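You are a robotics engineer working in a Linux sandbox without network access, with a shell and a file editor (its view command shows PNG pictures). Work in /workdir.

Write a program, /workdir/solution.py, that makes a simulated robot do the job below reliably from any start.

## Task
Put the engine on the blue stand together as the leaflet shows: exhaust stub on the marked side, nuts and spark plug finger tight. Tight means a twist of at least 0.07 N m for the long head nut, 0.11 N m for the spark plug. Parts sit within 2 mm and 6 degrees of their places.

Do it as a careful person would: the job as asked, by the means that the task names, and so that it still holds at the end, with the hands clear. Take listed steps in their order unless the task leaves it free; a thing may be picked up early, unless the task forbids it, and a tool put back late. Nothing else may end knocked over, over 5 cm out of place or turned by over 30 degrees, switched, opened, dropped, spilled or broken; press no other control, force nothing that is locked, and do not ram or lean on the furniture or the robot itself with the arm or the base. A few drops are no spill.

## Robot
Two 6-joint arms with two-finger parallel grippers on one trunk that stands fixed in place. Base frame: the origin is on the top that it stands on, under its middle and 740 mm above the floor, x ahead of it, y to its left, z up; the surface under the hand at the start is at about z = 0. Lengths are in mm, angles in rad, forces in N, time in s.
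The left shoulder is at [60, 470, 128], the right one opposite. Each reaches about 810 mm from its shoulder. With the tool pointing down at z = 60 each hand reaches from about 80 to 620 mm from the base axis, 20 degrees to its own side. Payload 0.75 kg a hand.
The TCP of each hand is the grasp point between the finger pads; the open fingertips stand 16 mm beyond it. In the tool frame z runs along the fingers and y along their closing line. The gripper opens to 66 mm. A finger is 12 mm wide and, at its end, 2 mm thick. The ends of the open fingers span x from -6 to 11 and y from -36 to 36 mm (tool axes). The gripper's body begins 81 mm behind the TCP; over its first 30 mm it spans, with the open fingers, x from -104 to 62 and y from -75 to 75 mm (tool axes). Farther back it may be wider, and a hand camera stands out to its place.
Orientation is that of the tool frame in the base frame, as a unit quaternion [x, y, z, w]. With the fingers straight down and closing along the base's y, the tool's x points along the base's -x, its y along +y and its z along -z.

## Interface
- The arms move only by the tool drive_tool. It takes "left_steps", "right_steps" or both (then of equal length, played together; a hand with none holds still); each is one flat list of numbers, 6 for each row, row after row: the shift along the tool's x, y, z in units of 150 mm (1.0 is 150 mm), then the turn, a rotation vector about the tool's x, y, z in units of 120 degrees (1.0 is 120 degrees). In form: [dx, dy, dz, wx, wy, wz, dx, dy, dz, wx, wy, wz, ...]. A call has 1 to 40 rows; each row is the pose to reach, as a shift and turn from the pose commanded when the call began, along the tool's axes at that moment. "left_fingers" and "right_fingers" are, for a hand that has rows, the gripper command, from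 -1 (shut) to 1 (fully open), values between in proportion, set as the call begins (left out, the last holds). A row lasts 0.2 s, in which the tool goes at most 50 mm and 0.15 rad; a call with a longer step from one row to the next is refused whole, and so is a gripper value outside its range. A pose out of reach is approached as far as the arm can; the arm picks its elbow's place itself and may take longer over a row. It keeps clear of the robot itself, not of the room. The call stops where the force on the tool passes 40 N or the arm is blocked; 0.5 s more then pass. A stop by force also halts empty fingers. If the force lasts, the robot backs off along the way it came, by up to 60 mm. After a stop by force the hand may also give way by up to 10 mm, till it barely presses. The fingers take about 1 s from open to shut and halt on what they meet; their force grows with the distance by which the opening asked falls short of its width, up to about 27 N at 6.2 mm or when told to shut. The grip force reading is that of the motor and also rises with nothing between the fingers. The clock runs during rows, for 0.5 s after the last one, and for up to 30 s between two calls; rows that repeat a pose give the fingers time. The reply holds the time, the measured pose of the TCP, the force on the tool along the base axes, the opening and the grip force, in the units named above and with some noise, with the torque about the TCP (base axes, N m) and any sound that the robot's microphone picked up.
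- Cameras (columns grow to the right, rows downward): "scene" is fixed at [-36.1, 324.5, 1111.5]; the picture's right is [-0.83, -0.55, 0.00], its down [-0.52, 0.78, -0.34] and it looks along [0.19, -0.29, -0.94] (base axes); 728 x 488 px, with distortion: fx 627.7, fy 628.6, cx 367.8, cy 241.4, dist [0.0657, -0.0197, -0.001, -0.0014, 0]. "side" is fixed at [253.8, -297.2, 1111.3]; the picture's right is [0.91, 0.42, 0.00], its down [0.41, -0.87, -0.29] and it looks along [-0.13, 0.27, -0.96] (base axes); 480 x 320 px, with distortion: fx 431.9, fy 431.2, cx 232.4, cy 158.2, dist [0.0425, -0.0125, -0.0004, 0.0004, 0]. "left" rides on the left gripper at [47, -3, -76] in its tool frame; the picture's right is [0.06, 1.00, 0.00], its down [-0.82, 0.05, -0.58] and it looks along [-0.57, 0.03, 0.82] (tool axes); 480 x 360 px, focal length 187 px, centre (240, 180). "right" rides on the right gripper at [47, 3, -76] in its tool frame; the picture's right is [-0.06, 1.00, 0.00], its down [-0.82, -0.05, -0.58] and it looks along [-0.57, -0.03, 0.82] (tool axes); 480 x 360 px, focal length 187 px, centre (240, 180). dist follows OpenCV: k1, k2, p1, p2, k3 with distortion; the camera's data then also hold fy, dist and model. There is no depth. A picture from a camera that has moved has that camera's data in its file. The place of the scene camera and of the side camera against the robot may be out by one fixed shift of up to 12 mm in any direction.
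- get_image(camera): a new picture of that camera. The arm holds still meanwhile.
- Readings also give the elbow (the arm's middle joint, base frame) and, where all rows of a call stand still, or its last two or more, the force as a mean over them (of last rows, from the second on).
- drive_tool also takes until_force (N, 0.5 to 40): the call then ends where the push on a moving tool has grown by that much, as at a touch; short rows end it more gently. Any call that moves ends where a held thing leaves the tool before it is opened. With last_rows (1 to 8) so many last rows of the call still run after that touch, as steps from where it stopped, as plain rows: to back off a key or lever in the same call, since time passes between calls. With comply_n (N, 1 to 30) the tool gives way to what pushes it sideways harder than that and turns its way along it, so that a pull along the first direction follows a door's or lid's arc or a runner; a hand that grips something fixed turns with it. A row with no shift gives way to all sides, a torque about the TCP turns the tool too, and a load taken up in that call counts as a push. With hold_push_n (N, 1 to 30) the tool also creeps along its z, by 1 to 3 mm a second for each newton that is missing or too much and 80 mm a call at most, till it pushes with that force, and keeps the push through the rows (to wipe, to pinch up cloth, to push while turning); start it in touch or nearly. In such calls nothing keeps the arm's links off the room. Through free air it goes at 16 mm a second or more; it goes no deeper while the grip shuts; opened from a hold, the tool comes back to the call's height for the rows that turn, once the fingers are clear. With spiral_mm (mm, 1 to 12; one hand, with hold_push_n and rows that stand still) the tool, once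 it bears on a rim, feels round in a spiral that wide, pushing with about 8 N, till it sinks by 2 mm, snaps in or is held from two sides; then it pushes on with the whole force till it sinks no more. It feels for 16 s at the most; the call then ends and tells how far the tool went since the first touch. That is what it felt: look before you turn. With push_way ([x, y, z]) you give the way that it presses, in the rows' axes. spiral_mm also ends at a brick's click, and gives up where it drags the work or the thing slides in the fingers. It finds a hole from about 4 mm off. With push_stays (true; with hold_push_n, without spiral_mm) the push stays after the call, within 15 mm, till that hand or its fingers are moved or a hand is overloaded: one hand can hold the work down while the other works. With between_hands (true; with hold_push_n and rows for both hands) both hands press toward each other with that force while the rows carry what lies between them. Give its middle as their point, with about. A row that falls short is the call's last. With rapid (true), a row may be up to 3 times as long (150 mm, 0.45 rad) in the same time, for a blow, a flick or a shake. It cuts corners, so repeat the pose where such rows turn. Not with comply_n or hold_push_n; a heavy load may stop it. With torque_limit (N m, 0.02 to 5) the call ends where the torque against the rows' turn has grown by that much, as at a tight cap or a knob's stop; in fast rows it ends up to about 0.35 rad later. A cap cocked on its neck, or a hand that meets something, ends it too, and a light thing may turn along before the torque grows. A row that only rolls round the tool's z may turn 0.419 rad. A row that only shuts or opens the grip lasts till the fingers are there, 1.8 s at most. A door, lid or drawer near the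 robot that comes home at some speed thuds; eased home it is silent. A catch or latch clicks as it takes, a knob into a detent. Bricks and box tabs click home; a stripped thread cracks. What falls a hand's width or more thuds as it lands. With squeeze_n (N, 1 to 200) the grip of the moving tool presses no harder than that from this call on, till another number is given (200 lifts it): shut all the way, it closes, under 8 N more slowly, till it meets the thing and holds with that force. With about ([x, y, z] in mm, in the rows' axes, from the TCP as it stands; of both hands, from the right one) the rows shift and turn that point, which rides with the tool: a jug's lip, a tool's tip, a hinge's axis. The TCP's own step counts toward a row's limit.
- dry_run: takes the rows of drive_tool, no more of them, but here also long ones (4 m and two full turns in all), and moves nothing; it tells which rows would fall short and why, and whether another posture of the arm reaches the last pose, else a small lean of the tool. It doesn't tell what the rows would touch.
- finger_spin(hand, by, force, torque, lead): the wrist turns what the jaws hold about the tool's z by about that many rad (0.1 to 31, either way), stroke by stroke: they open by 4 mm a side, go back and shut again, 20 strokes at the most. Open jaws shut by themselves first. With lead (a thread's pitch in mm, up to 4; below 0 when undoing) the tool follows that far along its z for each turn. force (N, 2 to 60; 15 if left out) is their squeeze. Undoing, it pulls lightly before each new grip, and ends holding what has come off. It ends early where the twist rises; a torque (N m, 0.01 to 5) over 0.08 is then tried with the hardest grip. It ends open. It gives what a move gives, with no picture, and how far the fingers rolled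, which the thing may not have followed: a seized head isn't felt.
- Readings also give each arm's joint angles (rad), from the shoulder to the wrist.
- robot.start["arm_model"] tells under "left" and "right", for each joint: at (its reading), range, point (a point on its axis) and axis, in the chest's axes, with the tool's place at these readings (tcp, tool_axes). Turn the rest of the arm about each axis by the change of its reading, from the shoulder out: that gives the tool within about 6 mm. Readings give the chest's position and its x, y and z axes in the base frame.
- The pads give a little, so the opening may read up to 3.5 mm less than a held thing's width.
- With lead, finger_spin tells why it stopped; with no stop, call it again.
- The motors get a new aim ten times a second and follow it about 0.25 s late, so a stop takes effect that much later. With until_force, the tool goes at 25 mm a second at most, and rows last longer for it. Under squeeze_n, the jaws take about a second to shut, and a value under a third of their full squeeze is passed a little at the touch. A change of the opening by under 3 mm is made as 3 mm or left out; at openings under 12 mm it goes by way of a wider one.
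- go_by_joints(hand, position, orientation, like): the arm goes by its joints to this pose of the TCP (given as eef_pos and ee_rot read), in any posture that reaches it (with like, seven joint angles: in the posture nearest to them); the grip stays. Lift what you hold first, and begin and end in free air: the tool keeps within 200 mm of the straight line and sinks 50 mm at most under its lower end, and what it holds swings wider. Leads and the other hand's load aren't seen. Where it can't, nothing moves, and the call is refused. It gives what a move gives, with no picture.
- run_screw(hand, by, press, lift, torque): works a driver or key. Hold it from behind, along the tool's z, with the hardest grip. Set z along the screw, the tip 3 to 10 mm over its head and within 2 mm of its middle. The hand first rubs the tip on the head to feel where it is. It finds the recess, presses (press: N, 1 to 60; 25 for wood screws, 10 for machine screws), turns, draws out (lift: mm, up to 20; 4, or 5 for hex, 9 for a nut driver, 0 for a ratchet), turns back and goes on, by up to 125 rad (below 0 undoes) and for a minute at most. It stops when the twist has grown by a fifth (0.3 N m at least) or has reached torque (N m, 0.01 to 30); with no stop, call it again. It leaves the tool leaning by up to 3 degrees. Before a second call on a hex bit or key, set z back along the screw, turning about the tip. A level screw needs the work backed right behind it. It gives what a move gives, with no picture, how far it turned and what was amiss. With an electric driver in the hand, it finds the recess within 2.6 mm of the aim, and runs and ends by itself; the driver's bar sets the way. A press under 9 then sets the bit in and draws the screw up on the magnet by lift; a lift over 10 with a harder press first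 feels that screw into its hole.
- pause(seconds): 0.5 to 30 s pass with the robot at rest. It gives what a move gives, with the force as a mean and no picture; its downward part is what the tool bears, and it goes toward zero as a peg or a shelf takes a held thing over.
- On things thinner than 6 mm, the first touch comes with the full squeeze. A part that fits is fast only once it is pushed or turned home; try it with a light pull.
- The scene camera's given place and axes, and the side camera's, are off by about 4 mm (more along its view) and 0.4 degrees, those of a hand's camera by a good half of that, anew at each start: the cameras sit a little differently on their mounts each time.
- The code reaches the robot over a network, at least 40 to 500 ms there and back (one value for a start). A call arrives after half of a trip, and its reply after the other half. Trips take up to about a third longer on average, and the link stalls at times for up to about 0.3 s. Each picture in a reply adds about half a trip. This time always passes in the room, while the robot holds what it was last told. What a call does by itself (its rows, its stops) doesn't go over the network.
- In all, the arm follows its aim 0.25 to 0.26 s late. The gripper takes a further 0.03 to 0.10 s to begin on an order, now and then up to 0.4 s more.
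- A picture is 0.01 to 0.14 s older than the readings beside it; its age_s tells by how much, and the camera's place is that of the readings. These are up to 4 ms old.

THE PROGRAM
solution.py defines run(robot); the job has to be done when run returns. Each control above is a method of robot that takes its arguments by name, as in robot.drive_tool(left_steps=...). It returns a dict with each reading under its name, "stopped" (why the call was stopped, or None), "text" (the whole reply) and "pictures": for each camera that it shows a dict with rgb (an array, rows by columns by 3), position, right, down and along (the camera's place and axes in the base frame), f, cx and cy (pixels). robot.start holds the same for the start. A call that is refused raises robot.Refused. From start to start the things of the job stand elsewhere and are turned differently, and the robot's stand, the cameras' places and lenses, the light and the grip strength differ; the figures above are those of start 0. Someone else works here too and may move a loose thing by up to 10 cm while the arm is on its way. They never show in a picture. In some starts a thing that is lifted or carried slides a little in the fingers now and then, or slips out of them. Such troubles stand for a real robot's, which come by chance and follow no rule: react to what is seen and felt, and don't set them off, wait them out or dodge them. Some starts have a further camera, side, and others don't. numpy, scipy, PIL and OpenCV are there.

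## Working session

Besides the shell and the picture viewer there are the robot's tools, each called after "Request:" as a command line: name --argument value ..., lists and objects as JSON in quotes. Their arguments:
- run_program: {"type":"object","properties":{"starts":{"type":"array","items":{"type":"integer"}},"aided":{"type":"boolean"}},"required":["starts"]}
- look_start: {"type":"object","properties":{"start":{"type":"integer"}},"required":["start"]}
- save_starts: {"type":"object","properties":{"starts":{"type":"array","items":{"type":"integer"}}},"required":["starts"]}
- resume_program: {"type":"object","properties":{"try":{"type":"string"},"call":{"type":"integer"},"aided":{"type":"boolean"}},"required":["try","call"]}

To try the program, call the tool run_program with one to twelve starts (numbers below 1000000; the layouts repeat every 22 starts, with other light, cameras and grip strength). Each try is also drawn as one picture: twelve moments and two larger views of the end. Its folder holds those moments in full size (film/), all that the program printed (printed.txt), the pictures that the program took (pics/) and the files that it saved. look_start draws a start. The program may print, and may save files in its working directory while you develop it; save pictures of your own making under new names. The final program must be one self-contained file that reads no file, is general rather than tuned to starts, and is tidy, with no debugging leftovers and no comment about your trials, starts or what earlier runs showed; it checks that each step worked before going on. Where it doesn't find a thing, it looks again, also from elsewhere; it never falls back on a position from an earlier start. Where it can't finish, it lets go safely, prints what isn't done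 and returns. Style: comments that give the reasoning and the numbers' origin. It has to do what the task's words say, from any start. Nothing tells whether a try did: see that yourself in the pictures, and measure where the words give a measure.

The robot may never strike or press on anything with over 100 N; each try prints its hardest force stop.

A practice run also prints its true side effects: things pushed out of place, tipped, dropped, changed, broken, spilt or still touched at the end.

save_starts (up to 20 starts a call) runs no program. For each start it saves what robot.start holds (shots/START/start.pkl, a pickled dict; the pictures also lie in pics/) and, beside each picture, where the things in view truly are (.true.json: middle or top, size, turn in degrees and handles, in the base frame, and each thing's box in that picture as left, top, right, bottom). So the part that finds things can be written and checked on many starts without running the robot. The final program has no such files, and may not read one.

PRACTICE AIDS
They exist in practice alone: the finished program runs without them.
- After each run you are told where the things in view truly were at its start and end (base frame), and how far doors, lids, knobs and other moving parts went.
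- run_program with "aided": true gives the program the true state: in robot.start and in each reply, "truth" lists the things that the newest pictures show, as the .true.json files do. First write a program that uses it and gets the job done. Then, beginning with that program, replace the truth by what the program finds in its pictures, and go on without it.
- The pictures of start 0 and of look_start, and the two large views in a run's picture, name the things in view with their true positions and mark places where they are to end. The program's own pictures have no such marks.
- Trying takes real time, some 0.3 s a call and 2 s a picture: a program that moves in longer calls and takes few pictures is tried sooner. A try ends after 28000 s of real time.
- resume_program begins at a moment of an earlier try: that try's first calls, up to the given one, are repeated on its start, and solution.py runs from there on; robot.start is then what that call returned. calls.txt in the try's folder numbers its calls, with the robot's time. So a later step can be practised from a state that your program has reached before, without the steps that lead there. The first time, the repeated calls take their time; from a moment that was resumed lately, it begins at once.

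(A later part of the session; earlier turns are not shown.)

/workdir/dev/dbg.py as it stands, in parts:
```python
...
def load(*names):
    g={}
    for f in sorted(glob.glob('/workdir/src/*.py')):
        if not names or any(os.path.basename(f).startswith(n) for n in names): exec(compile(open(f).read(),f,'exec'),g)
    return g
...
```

```bash
cd /workdir; cat src/25_parts.py src/30_view.py
```

```text
# ------------------------------------------------------------------ the parts
# All sizes were measured by fitting these outlines to close pictures of the parts.
# Every loose part has its origin in the middle of its underside.

STUDS = [(24, 24), (-24, 24), (-24, -24), (24, -24)]
DOWEL_STUDS = [(-24, 24), (24, -24)]      # the two with a counterbore (leaflet, step 2)
DECK = 119.                               # height of the crankcase's deck above the bench
STUD_TOP = 102.8                          # above the deck, like all heights on the engine
CYLINDER_HEIGHT, HEAD_HEIGHT = 78., 22.


def crankcase_shape():
    """Origin in the middle of the deck; x points away from the marked side, y to the flywheel."""
    s = Shape(2.5)
    s.outline(36, 34, 8.2, 0)
    s.block(36, 34, 8.2, -40, 0)
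    s.circle(0, 0, 0, 23.5, sign=-1)
    for x, y in STUDS:
        s.rod(x, y, 3.2, 1, 84.2)
        s.rod(x, y, 3.45, 84.2, STUD_TOP - 2, weight=2)
        s.circle(x, y, 84.2, 3.45)
        s.circle(x, y, STUD_TOP, 2.2)
        s.block(2.2, 2.2, 2.2, 84, STUD_TOP, x, y)
    for x, y in DOWEL_STUDS:
        s.circle(x, y, 0, 6.55, sign=-1)
    s.rod(0, 0, 20, 14.8, 50.5)
    s.circle(0, 0, 52.7, 18)
    s.circle(0, 0, 14.8, 20)
    s.block(18, 18, 18, 15, 52.7)
    s.outline(85, 75, 0, 5 - DECK, x=25, weight=.4)
    s.block(50, 50, 50, -36, 52, place=shift(0, 0, -60) @ turn('x', 90))
    s.block(45, 45, 45, -70, -40, place=shift(0, 0, -60) @ turn('x', 90))
    s.block(45, 44, 8, -DECK, -35, x=58)
    return s


def gasket_shape(bore, hole):
    s = Shape(2)
    s.outline(32, 32, 7.7, .5)
    s.circle(0, 0, .5, bore)
    for x, y in STUDS:
        s.circle(x, y, .5, hole)
    return s


def cylinder_shape():
    s = Shape(2)
    top = CYLINDER_HEIGHT
    s.outline(35, 46, 14.5, top)
    s.circle(0, 0, top, 20, sign=-1)
    for x, y in STUDS:
        s.circle(x, y, top, 4.35, sign=-1, weight=2)
    s.block(35, 46, 14.5, 26, top)
    s.block(32, 32, 8, 0, 26)
    return s


def head_shape():
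    s = Shape(2)
    top = HEAD_HEIGHT
    for x, y, hole, boss in [(0, 0, 6.95, 12.6)] + [(x, y, 3.95, 8.55) for x, y in STUDS]:
        s.circle(x, y, top, hole, sign=-1, weight=2)
        s.circle(x, y, top, boss, sign=1, weight=2)
        s.block(boss, boss, boss, 8, top, x, y)
    for k in range(-4, 5):
        half = 35.4 if abs(k) == 4 else 44.8
        s.outline(1.03, half, 0, top - .7, x=8.3 * k, sign=1, weight=.4)
        s.block(1.03, half, 0, 8, top - .7, x=8.3 * k)
    s.outline(35, 46, 14.4, 8.25, weight=.5)
    s.block(35, 46, 14.4, 0, 8.25)
    return s


def add_hexagon(s, flats, z0, z1):
    """A hexagonal prism with two of its flats facing x."""
    a = np.radians(30 + 60 * np.arange(7))
    corners = np.c_[np.cos(a), np.sin(a)] * flats / math.sqrt(3)
    for p, q in zip(corners[:-1], corners[1:]):
        s.line((*p, z1), (*q, z1))
        s.line((*p, z0), (*q, z0))
        s.line((*p, z0), (*p, z1))
    a = np.radians(60 * np.arange(6))
    s.solids.append(np.vstack([np.c_[np.cos(a), np.sin(a), 0 * a, 0 * a - flats / 2], [0, 0, 1, -z1], [0, 0, -1, z0]]))


def nut_shape():
    s = Shape(1.2)
    add_hexagon(s, 11, 0, 19.5)
    s.circle(0, 0, 19.5, 3.4, sign=-1, weight=2)
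    return s


def dowel_shape():
    s = Shape(1.2)
    s.rod(0, 0, 4.7, 0, 15)
    s.circle(0, 0, 0, 4.7)
    s.circle(0, 0, 15, 4.7)
    s.circle(0, 0, 15, 3.5, sign=-1)
    return s


def washer_shape():
    s = Shape(1.2)
    s.circle(0, 0, 2, 7.05)
    s.circle(0, 0, 2, 3.7)
    s.block(7, 7, 7, .3, 2)
    return s


def plug_shape():
    s = Shape(1.5)
    add_hexagon(s, 20.8, 20.5, 32.8)
    s.rod(0, 0, 5.6, 41, 60)
    s.rod(0, 0, 2.5, 63, 72.5)
    s.circle(0, 0, 72.5, 2.5)
    return s


def board_shape():
    """The bare parts board with its washer posts and the plug's socket."""
    s = Shape(3)
    s.outline(102, 80, 0, 12, sign=1)
    s.block(102, 80, 0, 0, 12)
    for x in (-75, -25, 25, 75):
        s.rod(x, -5, 5.5, 12, 21)
    s.rod(60, -55, 13.9, 12, 28.4)
    s.circle(60, -55, 12, 13.9)
    s.circle(60, -55, 28.4, 13.9)
    return s


def rest_shape():
    s = Shape(4)
    s.outline(100, 42, 0, 12, sign=1, weight=.7)
    s.block(100, 42, 0, 0, 12)
    return s


SHAPES = {'crankcase': crankcase_shape(), 'board': board_shape(), 'rest': rest_shape(),
          'dowel': dowel_shape(), 'base gasket': gasket_shape(24.1, 5.45), 'cylinder': cylinder_shape(),
          'head gasket': gasket_shape(20.5, 4.2), 'head': head_shape(), 'washer': washer_shape(),
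          'nut': nut_shape(), 'plug': plug_shape()}

# Where the small parts wait on the board and the gaskets on their rest.
ON_BOARD = ([('dowel', upright(x, -55, 12)) for x in (-75, -25)]
            + [('washer', upright(x, -5, 21.2)) for x in (-75, -25, 25, 75)]
            + [('nut', upright(x, 45, 12)) for x in (-75, -25, 25, 75)]
            + [('plug', upright(60, -55, 16, 90))])
ON_REST = [('base gasket', upright(-52, 0, 21)), ('head gasket', upright(52, 0, 21))]


# ------------------------------------------------------------------ pictures

class View:
    """One picture, and the fitting of shapes to its edges."""

    def __init__(self, picture):
        self.rgb = picture['rgb']
        self.focal = np.array([picture['f'], picture.get('fy', picture['f'])], float)
        self.centre = np.array([picture['cx'], picture['cy']], float) - .5
        self.dist = np.array(picture.get('dist', np.zeros(5)), float)
        axes = np.array([picture[k] for k in ('right', 'down', 'along')], float).T
        self.place = pose(picture['position'], Rotation.from_matrix(axes).as_matrix())
        # Dividing by the picture's mean level makes the edge thresholds hold in any light.
        self.image = cv2.GaussianBlur(self.rgb.astype(np.float32), (0, 0), .6)
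        self.image *= 100 / max(30., float(np.mean(self.image)))
        self.size = np.array(self.rgb.shape[1::-1])
        self._slopes = None

    def project(self, points):
        xy = points[:, :2] / np.maximum(points[:, 2:], 1.)
        if self.dist.any():
            k1, k2, p1, p2, k3 = self.dist
            x, y = xy.T
            r2 = np.minimum(x * x + y * y, 1.5)
            k = 1 + r2 * (k1 + r2 * (k2 + r2 * k3))
            xy = np.c_[x * k + 2 * p1 * x * y + p2 * (r2 + 2 * x * x),
                       y * k + p1 * (r2 + 2 * y * y) + 2 * p2 * x * y]
        return xy * self.focal + self.centre

    def sample(self, uv):
        uv = uv.astype(np.float32)
        return cv2.remap(self.image, uv[..., 0], uv[..., 1], cv2.INTER_LINEAR, borderMode=cv2.BORDER_REPLICATE)

    def sight(self, shape, T, covers=(), border=3):
        """The edge points of a shape at T (camera frame) that should show."""
        e = shape.edges
        P = e[:, :3].copy()
        rods = e[:, 6] != 0
        to_eye = inv(T)[:2, 3] - P[rods, :2]
        far = np.linalg.norm(to_eye, axis=1, keepdims=True)
        r = e[rods, 6:7]
        cos = np.minimum(abs(r) / far, 1.)
        P[rods, :2] += (abs(r) * cos * to_eye + r * np.sqrt(1 - cos ** 2) * to_eye[:, ::-1] * [-1, 1]) / far
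        X = apply(T, P)
        uv = self.project(X)
        along = self.project(X + .05 * e[:, 3:6] @ T[:3, :3].T) - uv
        # An edge that runs toward the camera has no direction in the picture.
        length = np.linalg.norm(along, axis=1)
        true_length = length * X[:, 2] / (.05 * self.focal[0])
        keep = (X[:, 2] > 15) & (uv > border).all(1) & (uv < self.size - 1 - border).all(1) & (true_length > .15)
        keep[keep] = ~hidden(X[keep], shape.placed(T)) & ~hidden(X[keep], covers, -.7)
        normal = np.c_[along[keep, 1], -along[keep, 0]] / length[keep, None]
        return P[keep], uv[keep], normal, e[keep, 7], e[keep, 8] * np.minimum(1., true_length[keep])

    def _strength(self, uv, normal, sign, offsets):
        """How sharply the colour changes across each edge, at offsets along its normal."""
        line = uv[:, None] + normal[:, None] * np.r_[offsets[0] - .5, offsets, offsets[-1] + .5][None, :, None]
        side = (normal[:, ::-1] * [-1, 1])[:, None]
        profile = (self.sample(line - side) + self.sample(line) + self.sample(line + side)) / 3
        step = profile[:, 2:] - profile[:, :-2]
        grey = step.mean(2)
        colour = np.linalg.norm(step - grey[..., None], axis=2)
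        grey = np.where(grey * sign[:, None] < 0, 0, grey)
        return np.sqrt(grey ** 2 + 2 * colour ** 2)

    def match(self, uv, normal, sign, reach):
        """Offset of the likeliest edge from each point, and how much it is worth (0 to 1)."""
        offsets = np.arange(-math.ceil(2 * reach) - 1, math.ceil(2 * reach) + 2) / 2
        g = self._strength(uv, normal, sign, offsets)
        mid = g[:, 1:-1]
        peak = (mid >= g[:, :-2]) & (mid > g[:, 2:])
        merit = peak * mid / (mid + 12) * np.exp(-(offsets[1:-1] / reach) ** 2)
        k, i = merit.argmax(1) + 1, np.arange(len(g))
        a, b, c = g[i, k - 1], g[i, k], g[i, k + 1]
        offset = offsets[k] + .25 * np.clip((a - c) / np.minimum(a - 2 * b + c, -1e-6), -1, 1)
        return offset, peak[i, k - 1] * b ** 2 / (b ** 2 + 25)

    def refine(self, shape, T, prior, root, covers=(), reaches=(3, 3, 2, 2, 1.5, 1.5)):
        """Fit T to the edges, held near prior.

        root @ untwist(inv(prior) @ T) is the departure in standard deviations.
        Gives the pose, the share of edge points that were found, and the
        information matrix of a twist in the shape's frame.
        """
        share, info = 0., root.T @ root
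        for reach in reaches:
            P, uv, normal, sign, weight = self.sight(shape, T, covers)
            if len(P) < 8:
                return T, 0., info
            offset, worth = self.match(uv, normal, sign, reach)
            J = np.stack([((self.project(apply(T @ twist(d), P)) - uv) * normal).sum(1) / 1e-4
                          for d in np.eye(6) * 1e-4], 1)
            away, step = root @ untwist(inv(prior) @ T), np.zeros(6)
            for _ in range(4):
                miss = offset - J @ step
                # 1 px for each point: neighbours err alike, so they don't average down fully.
                w = weight * worth / (1 + (miss / (.3 * reach)) ** 2) ** 2
                info = J.T @ (w[:, None] * J) + root.T @ root
                step = np.linalg.solve(info, J.T @ (w * offset) - root.T @ away)
            T = T @ twist(step)
            share = float((weight * worth * np.exp(-(miss / .8) ** 2)).sum() / weight.sum())
        return T, share, info

    def slopes(self):
        """For 16 directions, a map (0 to 1) of edges that get brighter that way."""
        if self._slopes is None:
            gx, gy = (cv2.Sobel(self.image, cv2.CV_32F, *d, scale=.125) for d in ((1, 0), (0, 1)))
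            mx, my = gx.mean(2), gy.mean(2)
            cx, cy = gx - mx[..., None], gy - my[..., None]
            total = mx ** 2 + my ** 2 + 2 * (cx ** 2 + cy ** 2).sum(2) + 1e-6
            maps = []
            for a in np.arange(16) * math.pi / 8:
                c, s = math.cos(a), math.sin(a)
                part = np.maximum(mx * c + my * s, 0) ** 2 + 2 * ((cx * c + cy * s) ** 2).sum(2)
                maps.append((part / total) ** 3 * part / (part + 40))
            maps += [np.maximum(maps[k], maps[k + 8]) for k in range(8)]
            # Taking off the local mean keeps busy places from matching everything.
            self._slopes = [cv2.GaussianBlur(m, (0, 0), .8) - .7 * cv2.GaussianBlur(m, (0, 0), 5) for m in maps]
        return self._slopes

    def search(self, shape, T, reach, covers=(), most=350):
        """Slide the shape's outline up to reach px over the picture: best score and pose."""
        P, uv, normal, sign, weight = self.sight(shape, T, covers, border=-reach // 2)
        if len(P) < 8:
            return -1., T
        pick = np.linspace(0, len(P) - 1, min(most, len(P))).astype(int)
        angle = np.round(np.arctan2(normal[:, 1], normal[:, 0]) * 8 / math.pi).astype(int)
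        layer = np.where(sign == 0, 16 + angle % 8, (angle + 8 * (sign < 0)) % 16)
        maps, n = self.slopes(), 2 * reach + 1
        total = np.zeros((n, n), np.float32)
        for i in pick:
            u, v = np.round(uv[i]).astype(int) - reach
            patch = maps[layer[i]][max(v, 0):max(v + n, 0), max(u, 0):max(u + n, 0)]
            total[max(-v, 0):max(-v, 0) + patch.shape[0], max(-u, 0):max(-u, 0) + patch.shape[1]] += weight[i] * patch
        v, u = np.unravel_index(total.argmax(), total.shape)
        # The slide is put down to a small turn of the camera, which is the arm's main error.
        middle = (uv.mean(0) - self.centre) / self.focal
        a, b = np.r_[middle, 1], np.r_[middle + np.array([u - reach, v - reach]) / self.focal, 1]
        w = np.cross(a, b) / (np.linalg.norm(a) * np.linalg.norm(b))
        return float(total[v, u] / weight[pick].sum()), twist(np.r_[0, 0, 0, w]) @ T
```

```bash
cd /workdir; cat dev/kin.py dev/base0.py dev/dbg.py dev/s1.py dev/m5.py
```

```text
SHOULDER = {'left': np.array([60., 470, 128]), 'right': np.array([60., -470, 128])}
SIGN = {'left': -1, 'right': 1}
UPPER, BEND, FORE, HAND = math.hypot(300, 60), math.atan2(60, 300), 300., 200.
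TOOL0 = np.array([[0, 0, 1.], [0, 1, 0], [-1, 0, 0]])

def fk(side, q):
    s = SIGN[side]
    R1 = rz(s * q[0])
    e = SHOULDER[side] + R1 @ ry(q[1] + BEND) @ [0, 0, UPPER]
    R3 = R1 @ ry(q[1] + q[2] - math.pi / 2)
    w = e + R3[:, 0] * FORE
    R = R3 @ rx(s * q[3]) @ ry(q[4]) @ rx(s * q[5]) @ TOOL0
    return w + HAND * R[:, 2], R

def ik(side, p, R):
    s = SIGN[side]
    w = np.array(p, float) - HAND * R[:, 2] - SHOULDER[side]
    r, d = math.hypot(w[0], w[1]), np.linalg.norm(w)
    if d > UPPER + FORE - 1: return None
    q1 = math.atan2(w[1], w[0])
    bend = math.acos((d * d - UPPER ** 2 - FORE ** 2) / (2 * UPPER * FORE))
    q2 = math.atan2(r, w[2]) - math.atan2(FORE * math.sin(bend), UPPER + FORE * math.cos(bend)) - BEND
    q3 = bend + BEND
    M = (rz(q1) @ ry(q2 + q3 - math.pi / 2)).T @ R @ TOOL0.T
    q5 = math.acos(np.clip(M[0, 0], -1, 1))
    q4 = math.atan2(M[1, 0], -M[2, 0])
    q6 = math.atan2(M[0, 1], M[0, 2])
    return np.array([s * q1, q2, q3, s * q4, q5, s * q6])

def slack(side, p, R):
    q = ik(side, p, R)
    if q is None: return -1
    return min(1.325 - q[0], 2.19 - q[4], (q[2] - 0.4) / 2, 3.0 - q[2], 3.0 - abs(q[5]), 3.0 - abs(q[3]), 1.2 - q[1], q[4] - 0.2)

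def pose(yaw, tilt=0, roll=0):
    return rz(math.radians(yaw)) @ ry(math.radians(tilt)) @ DOWN @ rz(math.radians(roll))

def jmove(A, p, R, fingers=None, hold=1):
    q0, q1 = ik(A.side, A.p, A.R), ik(A.side, p, R)
    if q0 is None: q0 = np.delete(A['joint angles'], 2)
    P = [fk(A.side, q0 + (q1 - q0) * t) for t in np.linspace(0, 1, 201)]
    rows, last = [], P[0]
    for i, (pp, RR) in enumerate(P):
        if i == 200 or np.linalg.norm(pp - last[0]) > 35 or Rot.from_matrix(last[1].T @ RR).magnitude() > 0.115:
            rows.append((pp, RR)); last = (pp, RR)
    rows += [rows[-1]] * hold
    p0, R0 = P[0]
    while rows:
        part, rows = rows[:20], rows[20:]
        A.drive([np.r_[R0.T @ (pp - p0), Rot.from_matrix(R0.T @ RR).as_rotvec()] for pp, RR in part], fingers)
        p0, R0 = part[-1]
import math, pickle
import numpy as np
import cv2
from scipy.spatial.transform import Rotation as Rot

DOWN = np.array([[-1., 0, 0], [0, 1, 0], [0, 0, -1]])
def rz(a): return Rot.from_rotvec([0, 0, a]).as_matrix()
def ry(a): return Rot.from_rotvec([0, a, 0]).as_matrix()
def rx(a): return Rot.from_rotvec([a, 0, 0]).as_matrix()
LOG = []
class Arm:
    def __init__(s, robot, side):
        s.robot, s.side = robot, side
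        s.r = robot.start
    def __getitem__(s, k): return s.r[s.side + '_' + k]
    @property
    def p(s): return np.array(s['eef_pos'], float)
    @property
    def R(s): return Rot.from_quat(s['ee_rot']).as_matrix()
    def drive(s, rows, fingers=None, **kw):
        kw[s.side + '_steps'] = [float(v) for r in rows for v in list(np.array(r[:3]) / 150) + list(np.array(r[3:]) / math.radians(120))]
        if fingers is not None: kw[s.side + '_fingers'] = float(fingers)
        s.r = s.robot.drive_tool(**kw)
        if s.r['stopped']: print('  stopped:', s.r['stopped'])
        return s.r
    def move(s, p, R=None, step=35, fingers=None, hold=1, **kw):
        R = s.R if R is None else R
        d = s.R.T @ (np.array(p, float) - s.p)
        w = Rot.from_matrix(s.R.T @ R).as_rotvec()
        n = int(max(1, math.ceil(max(np.linalg.norm(d) / step, np.linalg.norm(w) / 0.13))))
        rows = [np.r_[d, w] * (i + 1) / n for i in range(n)]
        rows += [rows[-1]] * hold
        return s.drive(rows, fingers, **kw)
    def look(s, tag=''):
        g = s.robot.get_image(camera=s.side)
        LOG.append((tag, s.side, s.r, g))
        return g['pictures'][s.side]
    def show(s, tag=''):
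        print(tag, s.side, 't=%.1f' % s.r['time_s'], s.p, np.round(np.degrees(Rot.from_matrix(s.R @ DOWN.T).as_rotvec()), 1), 'F', s['contact_force'], 'T', s['torque'], 'w', s['grip_width'], s['grasp_force'], 'q', s['joint angles'])
def dump():
    pickle.dump(LOG, open('log.pkl', 'wb'))
def dry(A, poses):
    rows = []
    for p, R in poses:
        rows += list(A.R.T @ (np.array(p, float) - A.p) / 150) + list(Rot.from_matrix(A.R.T @ R).as_rotvec() / math.radians(120))
    return A.robot.dry_run(**{A.side + '_steps': [float(v) for v in rows]})
import pickle,glob,os,sys
def load(*names):
    g={}
    for f in sorted(glob.glob('/workdir/src/*.py')):
        if not names or any(os.path.basename(f).startswith(n) for n in names): exec(compile(open(f).read(),f,'exec'),g)
    return g
import numpy as np,cv2
def overlay(view,items,sc=4,box=None,pad=12,size=None,label=''):
    pts=[view.sight(s,T,c)[1] for s,T,c in items]
    al=np.vstack(pts) if len(pts) and sum(map(len,pts)) else np.array([[150,0],[330,200]])
    if box is None:
        lo,hi=al.min(0)-pad,al.max(0)+pad; c=(lo+hi)/2; h=(hi-lo).max()/2
        box=(c[0]-h,c[1]-h,c[0]+h,c[1]+h)
    if size: sc=size/(box[2]-box[0])
    M=np.array([[sc,0,-box[0]*sc],[0,sc,-box[1]*sc]],float)
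    im=cv2.warpAffine(np.ascontiguousarray(view.rgb[:,:,::-1]),M,(int(round((box[2]-box[0])*sc)),int(round((box[3]-box[1])*sc))),flags=cv2.INTER_CUBIC)
    for k,p in enumerate(pts):
        for u in p@M[:,:2].T+M[:,2]: cv2.circle(im,(int(u[0]*16),int(u[1]*16)),14,[(0,0,255),(0,255,0),(255,255,0),(255,0,255)][k%4],-1,cv2.LINE_AA,4)
    cv2.putText(im,str(label),(4,16),0,.5,(0,255,255),1,cv2.LINE_AA)
    return im
def montage(ims,cols,out='/workdir/v/a.png'):
    ims=list(ims)
    while len(ims)%cols: ims.append(np.zeros_like(ims[0]))
    cv2.imwrite(out,np.vstack([np.hstack(ims[i:i+cols]) for i in range(0,len(ims),cols)]))
from dbg import *
globals().update(load('1','2','3'))
import json,time
def comp(base,lst):
    s=Shape(); s.join(SHAPES[base],np.eye(4))
    for n,T in lst: s.join(SHAPES[n],T)
    return s
def survey(v,shape,xs,ys,yaws,z=0):
    back=inv(v.place); c=[]
    for x in xs:
        for y in ys:
            d=apply(back,(x,y,z))[2]; reach=int(60*v.focal[0]/d)
            for yaw in yaws:
                sc,T=v.search(shape,back@upright(x,y,z,yaw),reach,most=150)
                c.append((sc,T,yaw))
    c.sort(key=lambda x:-x[0]); out=[]
    mid=shape.edges[:,:3].mean(0)
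    for sc,T,yaw in c[:8]:
        p=apply(v.place@T,mid); o=v.place[:3,3]; p=o+(p-o)*(z+mid[2]-o[2])/(p[2]-o[2])
        W=upright(p[0],p[1],z,yaw)@shift(-mid[0],-mid[1])
        sc,T=max((v.search(shape,back@W@turn('z',a),5) for a in(-4,-2,0,2,4)),key=lambda x:x[0])
        T,share,_=v.refine(shape,T,T,np.diag(1/spread((10,10,3),(.3,.3,5))))
        W=v.place@T; out.append((share,sc,W))
    return max(out,key=lambda x:x[0])
B=comp('board',ON_BOARD); G=comp('rest',ON_REST)
for i in range(int(sys.argv[1]),22,2):
    s=pickle.load(open(f'/workdir/shots/{i}/start.pkl','rb')); T={}
    for f in glob.glob(f'/workdir/shots/{i}/pics/*.true.json'):
        for t in json.load(open(f))['things']: T[t['name']]=t
    for cam in('scene','side'):
        v=View(s['pictures'][cam]); t0=time.time(); line=f'{i} {cam[:2]}'
        sh,sc,W=survey(v,SHAPES['crankcase'],(150,250),(-50,50),range(-32,33,8),DECK)
        line+=' eng %.2f %4.0f %4.0f %4.0f'%(sh,W[0,3],W[1,3],heading(W))
        for n,S,xs,ys,yaws,ref,off in(('cyl',SHAPES['cylinder'],(180,280),(130,230,330),range(-180,0,10),'cylinder',(0,-5,0)),('head',SHAPES['head'],(180,280),(230,330,430),range(-180,0,8),'cylinder head',(0,0,0)),
            ('gask',G,(20,120),(150,250),range(-138,-40,6),'base gasket',(-52,0,0)),('board',B,(50,150,250),(-150,-250,-350),range(-140,-40,5),'spark plug',(60,-55,0))):
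            sh,sc,W=survey(v,S,xs,ys,yaws); p=apply(W,off); t=T[ref]
            line+=' | %s %.2f %4.0f %4.0f %3.0f'%(n,sh,p[0]-t['centre'][0],p[1]-t['centre'][1],wrap(heading(W)-t['yaw'],180))
        print(line,'%.0fs'%(time.time()-t0))
from measure import *
exec(open('/workdir/dev/base0.py').read().split('LOG = []')[0]); exec(open('/workdir/dev/kin.py').read().split('def pose(')[0])
def comp(base,lst):
    s=Shape(); s.join(SHAPES[base],np.eye(4))
    for n,T in lst: s.join(SHAPES[n],T)
    return s
objs=[(SHAPES['crankcase'],upright(197,24,119,0),[2,3,4,5,6,7,16,17,18,19,20,21]),(comp('board',ON_BOARD),upright(121,-221,0,-70),[8,9,10,12,13,14,15]),
 (SHAPES['cylinder'],upright(280,133,0,-79)@shift(0,5),[23,25,26]),(SHAPES['head'],upright(206,376,0,-98),[27,28,29,30,31]),(comp('rest',ON_REST),upright(89.5,200.5,0,-100),[32,33,34,35])]
obs=[]
for k,(sh,W,ids) in enumerate(objs):
    for i in ids:
        v=V(i); T,share,info=locate(v,sh,W,covers(i,v))
        T,share,info=v.refine(sh,T,T,np.diag(1/spread(15,5)),covers(i,v))
        sd=LG[i][1]; q=ik(sd,toolT(i)[:3,3],toolT(i)[:3,:3])
        obs.append((k,i,sd,q,inv(toolT(i))@v.place,T,info,share))
print(np.round([o[-1] for o in obs],2))
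def frames(side,q):
    s=SIGN[side]; R1=rz(s*q[0]); e=SHOULDER[side]+R1@ry(q[1]+BEND)@[0,0,UPPER]; R3=R1@ry(q[1]+q[2]-math.pi/2); w=e+R3[:,0]*FORE
    R4=R3@rx(s*q[3]); R5=R4@ry(q[4])
    return [(SHOULDER[side],s*np.array([0,0,1.])),(SHOULDER[side],R1[:,1]),(e,R1[:,1]),(w,s*R3[:,0]),(w,R4[:,1]),(w,s*R5[:,0])],e,w,w+R5[:,0]*80
def torque(side,q):
    F,e,w,h=frames(side,q); M=[(1,.8,(SHOULDER[side]+e)/2+(e-SHOULDER[side])*.2),(2,.6,(e+w)/2),(5,.6,h)]
    return np.array([sum(m*np.dot(np.cross(c-F[j][0],[0,0,-9.81]),F[j][1])/1000 for lk,m,c in M if lk>=j) for j in range(6)])
for mode in('off','sag','sag+back'):
  def res(x,full=False):
    r=[];out=[]
    Ws=[objs[k][1]@upright(*x[4*k:4*k+4]) for k in range(5)]
    for k,i,sd,q,C,T,info,sh in obs:
        y=x[20:44] if sd=='left' else x[44:68]
        tq=torque(sd,q); dq=y[:6]+(y[12:18]*tq if mode!='off' else 0)+(y[18:24]*np.tanh(tq/.05) if mode=='sag+back' else 0)
        p,R=fk(sd,q+np.radians(dq)); Tp=inv(pose(p,R)@C@twist(y[6:12]*spread(1,1)))@Ws[k]
        d=untwist(inv(T)@Tp); Lc=np.linalg.cholesky(np.linalg.inv(np.linalg.inv(info)+np.diag(spread(.1,.07)**2))).T
        r+=list(Lc@d); e=untwist(inv(C)@C@T@inv(Tp)@inv(C)@C); e=untwist(C@T@inv(Tp)@inv(C)); out.append((i,sd,np.round(e[:3],1),np.round(np.degrees(e[3:]),1),np.round(tq,1)))
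    r+=list(x[:4]/[10,10,3,3])+list(x[4:20]/np.tile([.4,.4,.3,.4],4))
    for y in(x[20:44],x[44:68]): r+=list(y[:6]/3)+list(y[6:12]/[3,3,3,.4,.4,.4])+list(y[12:18]/1)+list(y[18:]/1)
    return out if full else np.array(r)
  s=least_squares(res,np.zeros(68),loss='soft_l1',f_scale=2)
  print(mode,'rms',np.sqrt(np.mean(s.fun**2)),'engine',s.x[:4].round(1))
  for y in(s.x[20:44],s.x[44:68]): print('  off',y[:6].round(2),'cam',y[6:12].round(1),'sag',y[12:18].round(2),'back',y[18:].round(2))
for o in res(s.x,True): print(*o)
```

View /workdir/start0/pics/000_scene.png

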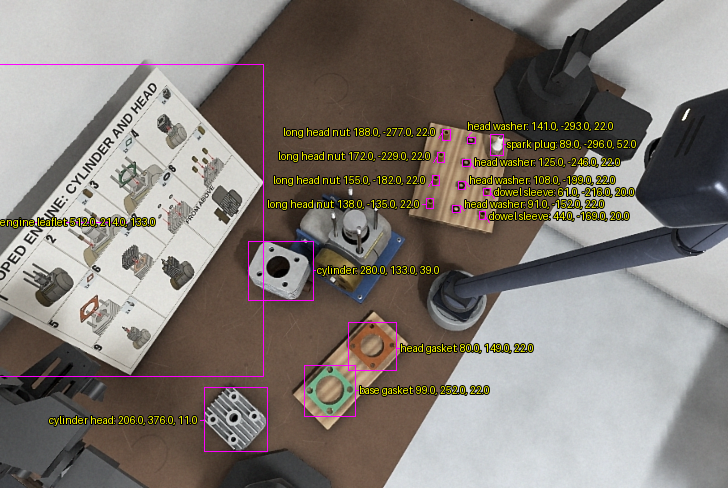

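```bash
cd /workdir; cat dev/measure.py dev/mont.py dev/e4.py; ls runs/009_start22 runs/009_start22/pics | head -40; cat shots/22/pics/000_scene.true.json | head -80; python3 -c "
import pickle
s=pickle.load(open('shots/22/start.pkl','rb'))
print(s.keys()); print(s['text']); print(s['arm_model'])"
```

```text
import sys; sys.path.insert(0,'/workdir/dev')
from dbg import *
globals().update(load('1','2','3'))
from scipy.optimize import least_squares
LG=pickle.load(open('/workdir/runs/007_start22/log.pkl','rb'))
def V(i): return View(LG[i][3]['pictures'][LG[i][1]])
def fingers(side,w=66):
    s=Shape()
    camT=None
    for sg in(1,-1): s.block(12,12,0,-60,17,2,sg*(w/2+11))
    return s
def toolT(i):
    r,sd=LG[i][2],LG[i][1]
    return pose(r[sd+'_eef_pos'],Rotation.from_quat(r[sd+'_ee_rot']).as_matrix())
def covers(i,v): return fingers(0).placed(inv(v.place)@toolT(i))
def locate(v,shape,W,cov,reach=30):
    T0=inv(v.place)@W; c=[]
    mid=shape.edges[:,:3].mean(0)
    for yaw in(-5,-2.5,0,2.5,5):
        for d in(-8,-4,0,4,8):
            X=apply(T0,mid); T=pose(d*X/np.linalg.norm(X))@T0@turn('z',yaw)
            c.append(v.search(shape,T,reach,cov))
    c.sort(key=lambda x:-x[0]); root=np.diag(1/spread(15,5))
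    r=[v.refine(shape,T,T0,root,cov,(5,4,3,3,2,2,1.5,1.5)) for _,T in c[:4]]
    return max(r,key=lambda x:x[1])
def measure(build,par,free,W,ids,init=None,show=True,size=480,cols=4):
    vs=[V(i) for i in ids]; cv=[covers(i,v) for i,v in zip(ids,vs)]
    Ts=[init[i] if init and i in init else locate(v,build(**par),W,c)[0] for i,v,c in zip(ids,vs,cv)]
    par=dict(par)
    for reach in(3,2.5,2,2,1.5,1.5,1.2,1.2):
        sh=build(**par); n=len(free); H=np.zeros((n+6*len(vs),)*2); g=np.zeros(len(H)); shares=[]
        dsh=[build(**{**par,k:par[k]+1e-3}) for k in free]
        for j,(v,T,c) in enumerate(zip(vs,Ts,cv)):
            sh.edges[:,8]=np.where(sh.edges[:,8]>0,sh.edges[:,8],0)
            P,uv,nr,sg,w=v.sight(sh,T,c)
            off,worth=v.match(uv,nr,sg,reach)
            J=np.zeros((len(P),len(H)))
            for k,d in enumerate(np.eye(6)*1e-4): J[:,n+6*j+k]=((v.project(apply(T@twist(d),P))-uv)*nr).sum(1)/1e-4
            for k,d in enumerate(dsh):
                if len(d.edges)!=len(sh.edges): continue
                d2=Shape(); d2.edges=d.edges; d2.solids=[]
                P2=v.sight(d2,T,(),border=-1e4)[0]
                from scipy.spatial import cKDTree
                dd,ii=cKDTree(P2).query(P)
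                J[:,k]=np.where(dd<.02,((v.project(apply(T,P2[ii]))-uv)*nr).sum(1)/1e-3,0)
            ww=w*worth/(1+(off/(.4*reach))**2)**2
            H+=J.T@(ww[:,None]*J); g+=J.T@(ww*off); shares.append((w*worth*np.exp(-(off/.8)**2)).sum()/w.sum())
        H+=np.diag(np.r_[np.ones(n)*.3,np.tile([.01,.01,.01,30,30,30],len(vs))])
        x=np.linalg.solve(H,g); sd=np.sqrt(np.diag(np.linalg.inv(H)))
        for k,f in enumerate(free): par[f]+=x[k]
        Ts=[T@twist(x[n+6*j:n+6*j+6]) for j,T in enumerate(Ts)]
    print({f:'%.2f~%.2f'%(par[f],sd[k]) for k,f in enumerate(free)},np.round(shares,2))
    for i,v,T in zip(ids,vs,Ts):
        true=W@inv(T)@inv(v.place)@toolT(i)
        print(i,LG[i][1],'tcp err',np.round(true[:3,3]-toolT(i)[:3,3],1),np.round(np.degrees(untwist(true@inv(toolT(i)))[3:]),1))
    ims=[overlay(v,[(build(**par),T,c)],size=size,label=i) for i,v,T,c in zip(ids,vs,Ts,cv)]
    return par,dict(zip(ids,Ts)),ims
import sys,pickle,cv2,numpy as np
def montage(ims,cols,out):
    while len(ims)%cols: ims.append(np.zeros_like(ims[0]))
    cv2.imwrite(out,np.vstack([np.hstack(ims[i:i+cols]) for i in range(0,len(ims),cols)]))
if __name__=='__main__':
    L=pickle.load(open(sys.argv[1]+'/log.pkl','rb'))
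    idx=eval(sys.argv[2]); x0,y0,x1,y1=eval(sys.argv[3]); sc=float(sys.argv[4]); cols=int(sys.argv[5])
    ims=[]
    for i in idx:
        im=L[i][3]['pictures'][L[i][1]]['rgb'][y0:y1,x0:x1,::-1]
        im=cv2.resize(im,None,fx=sc,fy=sc,interpolation=cv2.INTER_CUBIC)
        if len(sys.argv)>6: im=cv2.rotate(im,cv2.ROTATE_180)
        cv2.putText(im,str(i),(5,20),0,.7,(0,0,255),2); ims.append(im)
    montage(ims,cols,'v/a.png')
def run(robot):
    import time
    out = []
    for side, P in (('right', [230, -120, 230]), ('left', [200, 250, 60])):
        A = Arm(robot, side)
        R = pose(60 if side == 'right' else -60, -15)
        t0 = time.time()
        A.r = robot.go_by_joints(hand=side, position=P, orientation=list(Rot.from_matrix(R).as_quat()))
        print(A.r['text'][-500:])
        q0 = ik(side, P, R); cur = (np.array(P, float), R)
        def go(q, n=1):
            nonlocal cur
            p, Rn = fk(side, q)
            A.drive([np.r_[cur[1].T @ (p - cur[0]), Rot.from_matrix(cur[1].T @ Rn).as_rotvec()]] * n)
            cur = (p, Rn)
            out.append((side, A.r['time_s'], q - q0, ik(side, A.p, A.R) - q0, np.delete(A['joint angles'], 2) - q0, A['contact_force'], A['torque']))
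        for k in list(range(0, 12, 2)) + list(range(12, -12, -2)) + list(range(-12, 1, 2)):
            go(q0 + k * 0.003)
        for k in range(3):
            go(q0, 10)
        go(q0 + .03, 2); go(q0, 1); go(q0, 1); go(q0, 1); go(q0, 20)
        go(q0 - .03, 2); go(q0, 1); go(q0, 1); go(q0, 1); go(q0, 20)
        print('real', time.time() - t0)
        for f in (1, .5, 0, -.5, -.7, -.9, -1, -.8, -.4):
            t = A.r['time_s']
            A.drive([np.zeros(6)], f); print(f, A['grip_width'], A['grasp_force'], round(A.r['time_s'] - t, 2))
            A.look('fing')
        print('real', time.time() - t0)
    pickle.dump(out, open('fr.pkl', 'wb')); dump()
runs/009_start22:
calls.txt
film
film.png
fr.pkl
log.pkl
pics
printed.txt
solution.py

runs/009_start22/pics:
000_left.json
000_left.png
000_right.json
000_right.png
000_scene.json
000_scene.png
000_side.json
000_side.png
049_right.json
049_right.png
051_right.json
051_right.png
053_right.json
053_right.png
056_right.json
056_right.png
058_right.json
058_right.png
060_right.json
060_right.png
062_right.json
062_right.png
065_right.json
065_right.png
067_right.json
067_right.png
117_left.json
117_left.png
119_left.json
{"time_s": 0.0, "things": [{"name": "dowel sleeve", "centre": [44.0, -169.0, 20.0], "size": [10.0, 10.0, 15.0], "yaw": -70.0, "tilt": 0, "foot_top_z": [12.0, 27.0], "box": [548, 313, 555, 320]}, {"name": "dowel sleeve", "centre": [61.0, -216.0, 20.0], "size": [10.0, 10.0, 15.0], "yaw": -70.0, "tilt": 0, "foot_top_z": [12.0, 27.0], "box": [567, 294, 575, 302]}, {"name": "base gasket", "centre": [99.0, 252.0, 22.0], "size": [64.0, 64.0, 1.0], "yaw": -100.0, "tilt": 0, "foot_top_z": [21.0, 22.0], "box": [292, 356, 335, 400]}, {"name": "cylinder", "centre": [280.0, 133.0, 39.0], "size": [70.0, 102.0, 78.0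], "yaw": -79.0, "tilt": 0, "foot_top_z": [0.0, 78.0], "box": [310, 217, 367, 284]}, {"name": "head gasket", "centre": [80.0, 149.0, 22.0], "size": [64.0, 64.0, 1.0], "yaw": -100.0, "tilt": 0, "foot_top_z": [21.0, 22.0], "box": [353, 343, 396, 387]}, {"name": "cylinder head", "centre": [206.0, 376.0, 11.0], "size": [70.0, 92.0, 22.0], "yaw": -98.0, "tilt": 0, "foot_top_z": [0.0, 22.0], "box": [200, 318, 249, 377]}, {"name": "head washer", "centre": [91.0, -152.0, 22.0], "size": [14.0, 14.0, 2.0], "yaw": -70.0, "tilt": 0, "foot_top_z": [21.0, 23.0], "box": [527, 292, 535, 300]}, {"name": "head washer", "centre": [108.0, -199.0, 22.0], "size": [14.0, 14.0, 2.0], "yaw": -70.0, "tilt": 0, "foot_top_z": [21.0, 23.0], "box": [546, 274, 554, 281]}, {"name": "head washer", "centre": [125.0, -246.0, 22.0], "size": [14.0, 14.0, 2.0], "yaw": -70.0, "tilt": 0, "foot_top_z": [21.0, 23.0], "box": [565, 256, 573, 264]}, {"name": "head washer", "centre": [141.0, -293.0, 22.0], "size": [14.0, 14.0, 2.0], "yaw": -70.0, "tilt": 0, "foot_top_z": [21.0, 23.0], "box": [584, 239, 592, 246]}, {"name": "long head nut", "centre": [138.0, -135.0, 22.0], "size": [11.0, 13.0, 19.0], "yaw": -70.0, "tilt": 0, "foot_top_z": [12.0, 31.0], "box": [505, 271, 514, 280]}, {"name": "long head nut", "centre": [155.0, -182.0, 22.0], "size": [11.0, 13.0, 19.0], "yaw": -70.0, "tilt": 0, "foot_top_z": [12.0, 31.0], "box": [525, 253, 534, 262]}, {"name": "long head nut", "centre": [172.0, -229.0, 22.0], "size": [11.0, 13.0, 19.0], "yaw": -70.0, "tilt": 0, "foot_top_z": [12.0, 31.0], "box": [544, 236, 553, 245]}, {"name": "long head nut", "centre": [188.0, -277.0, 22.0], "size": [11.0, 13.0, 19.0], "yaw": -70.0, "tilt": 0, "foot_top_z": [12.0, 31.0], "box": [562, 219, 572, 229]}, {"name": "spark plug", "centre": [89.0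, -296.0, 52.0], "size": [24.0, 21.0, 72.0], "yaw": -70.0, "tilt": 0, "foot_top_z": [16.0, 88.0], "box": [600, 254, 619, 271]}, {"name": "engine parts board", "centre": [121.0, -221.0, 14.0], "size": [204.0, 160.0, 28.0], "yaw": -70.0, "tilt": 0, "foot_top_z": [0.0, 28.0], "box": [483, 205, 627, 339]}]}dict_keys(['stopped', 'text', 'time_s', 'left_eef_pos', 'left_ee_rot', 'left_contact_force', 'left_torque', 'left_grip_width', 'left_grasp_force', 'left_joint angles', 'left_elbow', 'right_eef_pos', 'right_ee_rot', 'right_contact_force', 'right_torque', 'right_grip_width', 'right_grasp_force', 'right_joint angles', 'right_elbow', 'chest position', 'chest axes', 'pictures', 'arm_model'])
time_s: 0.0
left_eef_pos: [300.5, 469.1, 353.1]
left_ee_rot: [0.001, 1.0, 0.002, -0.009]
left_contact_force: [0.1, -0.9, 0.4]
left_torque: [0.01, 0.04, -0.01]
left_grip_width: 66.0
left_grasp_force: 0.1
left_joint angles: [0.005, -0.297, 0.0, 1.452, -0.003, 2.002, 0.002]
left_elbow: [28.8, 470.0, 431.9]
right_eef_pos: [271.9, -318.4, 359.4]
right_ee_rot: [-0.001, 1.0, -0.004, -0.007]
right_contact_force: [0.3, 0.4, 0.8]
right_torque: [0.01, 0.0, -0.02]
right_grip_width: 66.0
right_grasp_force: 0.0
right_joint angles: [0.62, -0.227, 0.0, 1.367, 0.002, 2.018, 0.618]
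right_elbow: [52.9, -475.0, 434.0]
chest position: [0.2, -0.1, 128.1]
chest axes: [[1.0, 0.0004, 0.0], [-0.0004, 1.0, 0.0], [0.0, 0.0, 1.0]]
{'left': {'at': [0.00593, -0.29601, 0.0, 1.45281, -0.00297, 2.00259, 0.00175], 'range': [[-3.05433, 3.05433], [-1.81514, 1.22173], [0.0, 0.0], [0.03491, 3.10669], [-3.05433, 3.05433], [-1.8326, 2.19911], [-3.05433, 3.05433]], 'point': [[60.0, 470.0, -48.0], [60.0, 470.0, 0.0], [60.0, 470.0, 0.0], [29.5, 470.2, 304.4], [212.6, 469.1, 384.8], [304.1, 468.5, 425.0], [302.3, 468.8, 320.3]], 'axis': [[0.0, 0.0, -1.0], [0.006, 1.0, 0.0], [0.0, 0.0, 0.0], [0.006, 1.0, 0.0], [-0.9155, 0.0055, -0.4022], [0.0048, 1.0, 0.0027], [0.0178, -0.0028, 0.9998]], 'slides': [False, False, False, False, False, False, False], 'tcp': [300.6, 469.1, 225.3], 'tool_axes': [[-0.9999, 0.0021, 0.017], [0.0022, 1.0, 0.0028], [-0.017, 0.0028, -0.9999]]}, 'right': {'at': [0.61924, -0.22619, 0.0, 1.36607, 0.00157, 2.01795, 0.61837], 'range': [[-3.05433, 3.05433], [-1.81514, 1.22173], [0.0, 0.0], [0.03491, 3.10669], [-3.05433, 3.05433], [-1.8326, 2.19911], [-3.05433, 3.05433]], 'point': [[60.0, -470.0, -48.0], [60.0, -470.0, 0.0], [60.0, -470.0, 0.0], [52.5, -475.4, 305.7], [200.4, -369.9, 389.3], [274.4, -317.2, 431.1], [273.0, -318.1, 326.4]], 'axis': [[0.0, 0.0, 1.0], [-0.5804, 0.8144, 0.0], [0.0, 0.0, 0.0], [-0.5804, 0.8144, 0.0], [0.7399, 0.5273, 0.4178], [-0.5809, 0.814, 0.0014], [-0.014, -0.0082, -0.9999]], 'slides': [False, False, False, False, False, False, False], 'tcp': [271.7, -318.8, 231.4], 'tool_axes': [[-0.9999, -0.0007, 0.0132], [-0.0008, 1.0, -0.0082], [-0.0132, -0.0082, -0.9999]]}}
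```

```bash
cd /workdir; python3 -c "
import pickle
L=pickle.load(open('runs/009_start22/log.pkl','rb'))
for i,l in enumerate(L): print(i,l[1],l[2][l[1]+'_grip_width'])
L=pickle.load(open('runs/007_start22/log.pkl','rb'))
for i,l in enumerate(L): print(i,l[0],l[1],l[2][l[1]+'_eef_pos'])
"; python3 dev/mont.py runs/009_start22 "[9,11,13,15]" "(120,80,360,300)" 3 2
```

```text
0 right 66.0
1 right 50.0
2 right 33.0
3 right 17.0
4 right 10.0
5 right 4.0
6 right 0.0
7 right 6.0
8 right 20.0
9 left 66.0
10 left 50.0
11 left 33.0
12 left 16.0
13 left 10.0
14 left 4.0
15 left 0.0
16 left 6.0
17 left 20.0
0 grip left [312.1, 60.8, 369.7]
1 grip left [312.1, 60.8, 369.7]
2 eng right [201.5, 0.5, 258.7]
3 eng right [202.1, -24.7, 238.5]
4 eng right [200.7, -64.6, 222.1]
5 eng right [234.7, -48.6, 232.9]
6 eng right [248.8, -26.2, 249.5]
7 eng right [203.2, 12.9, 260.6]
8 board right [196.9, -221.4, 156.9]
9 board right [127.5, -218.9, 143.6]
10 board right [102.7, -184.4, 51.3]
11 board right [86.4, -196.4, 88.8]
12 board right [131.0, -298.7, 114.4]
13 board right [147.9, -302.8, 100.2]
14 board right [176.8, -226.2, 72.7]
15 board right [151.8, -195.8, 71.5]
16 eng left [206.0, 19.9, 257.4]
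17 eng left [200.7, 44.2, 241.5]
18 eng left [202.6, 85.2, 221.9]
19 eng left [233.0, 68.7, 231.7]
20 eng left [208.2, 8.7, 262.3]
21 eng left [231.4, 6.8, 258.3]
22 cyl left [279.3, 47.4, 180.2]
23 cyl left [272.1, 159.4, 127.3]
24 cyl left [271.5, 194.5, 111.9]
25 cyl left [246.2, 171.6, 121.0]
26 cyl left [249.0, 148.0, 140.8]
27 head left [236.0, 367.1, 75.5]
28 head left [212.3, 353.3, 79.8]
29 head left [224.7, 382.4, 78.6]
30 head left [246.4, 377.3, 71.7]
31 head left [210.7, 347.1, 74.9]
32 gask left [142.7, 248.6, 72.2]
33 gask left [134.9, 252.5, 83.0]
34 gask left [132.7, 142.7, 74.4]
35 gask left [156.5, 207.0, 94.0]
36 leaf left [407.8, 293.3, 113.9]
37 leaf left [401.7, 207.7, 95.0]
38 leaf left [402.8, 108.8, 100.2]
```

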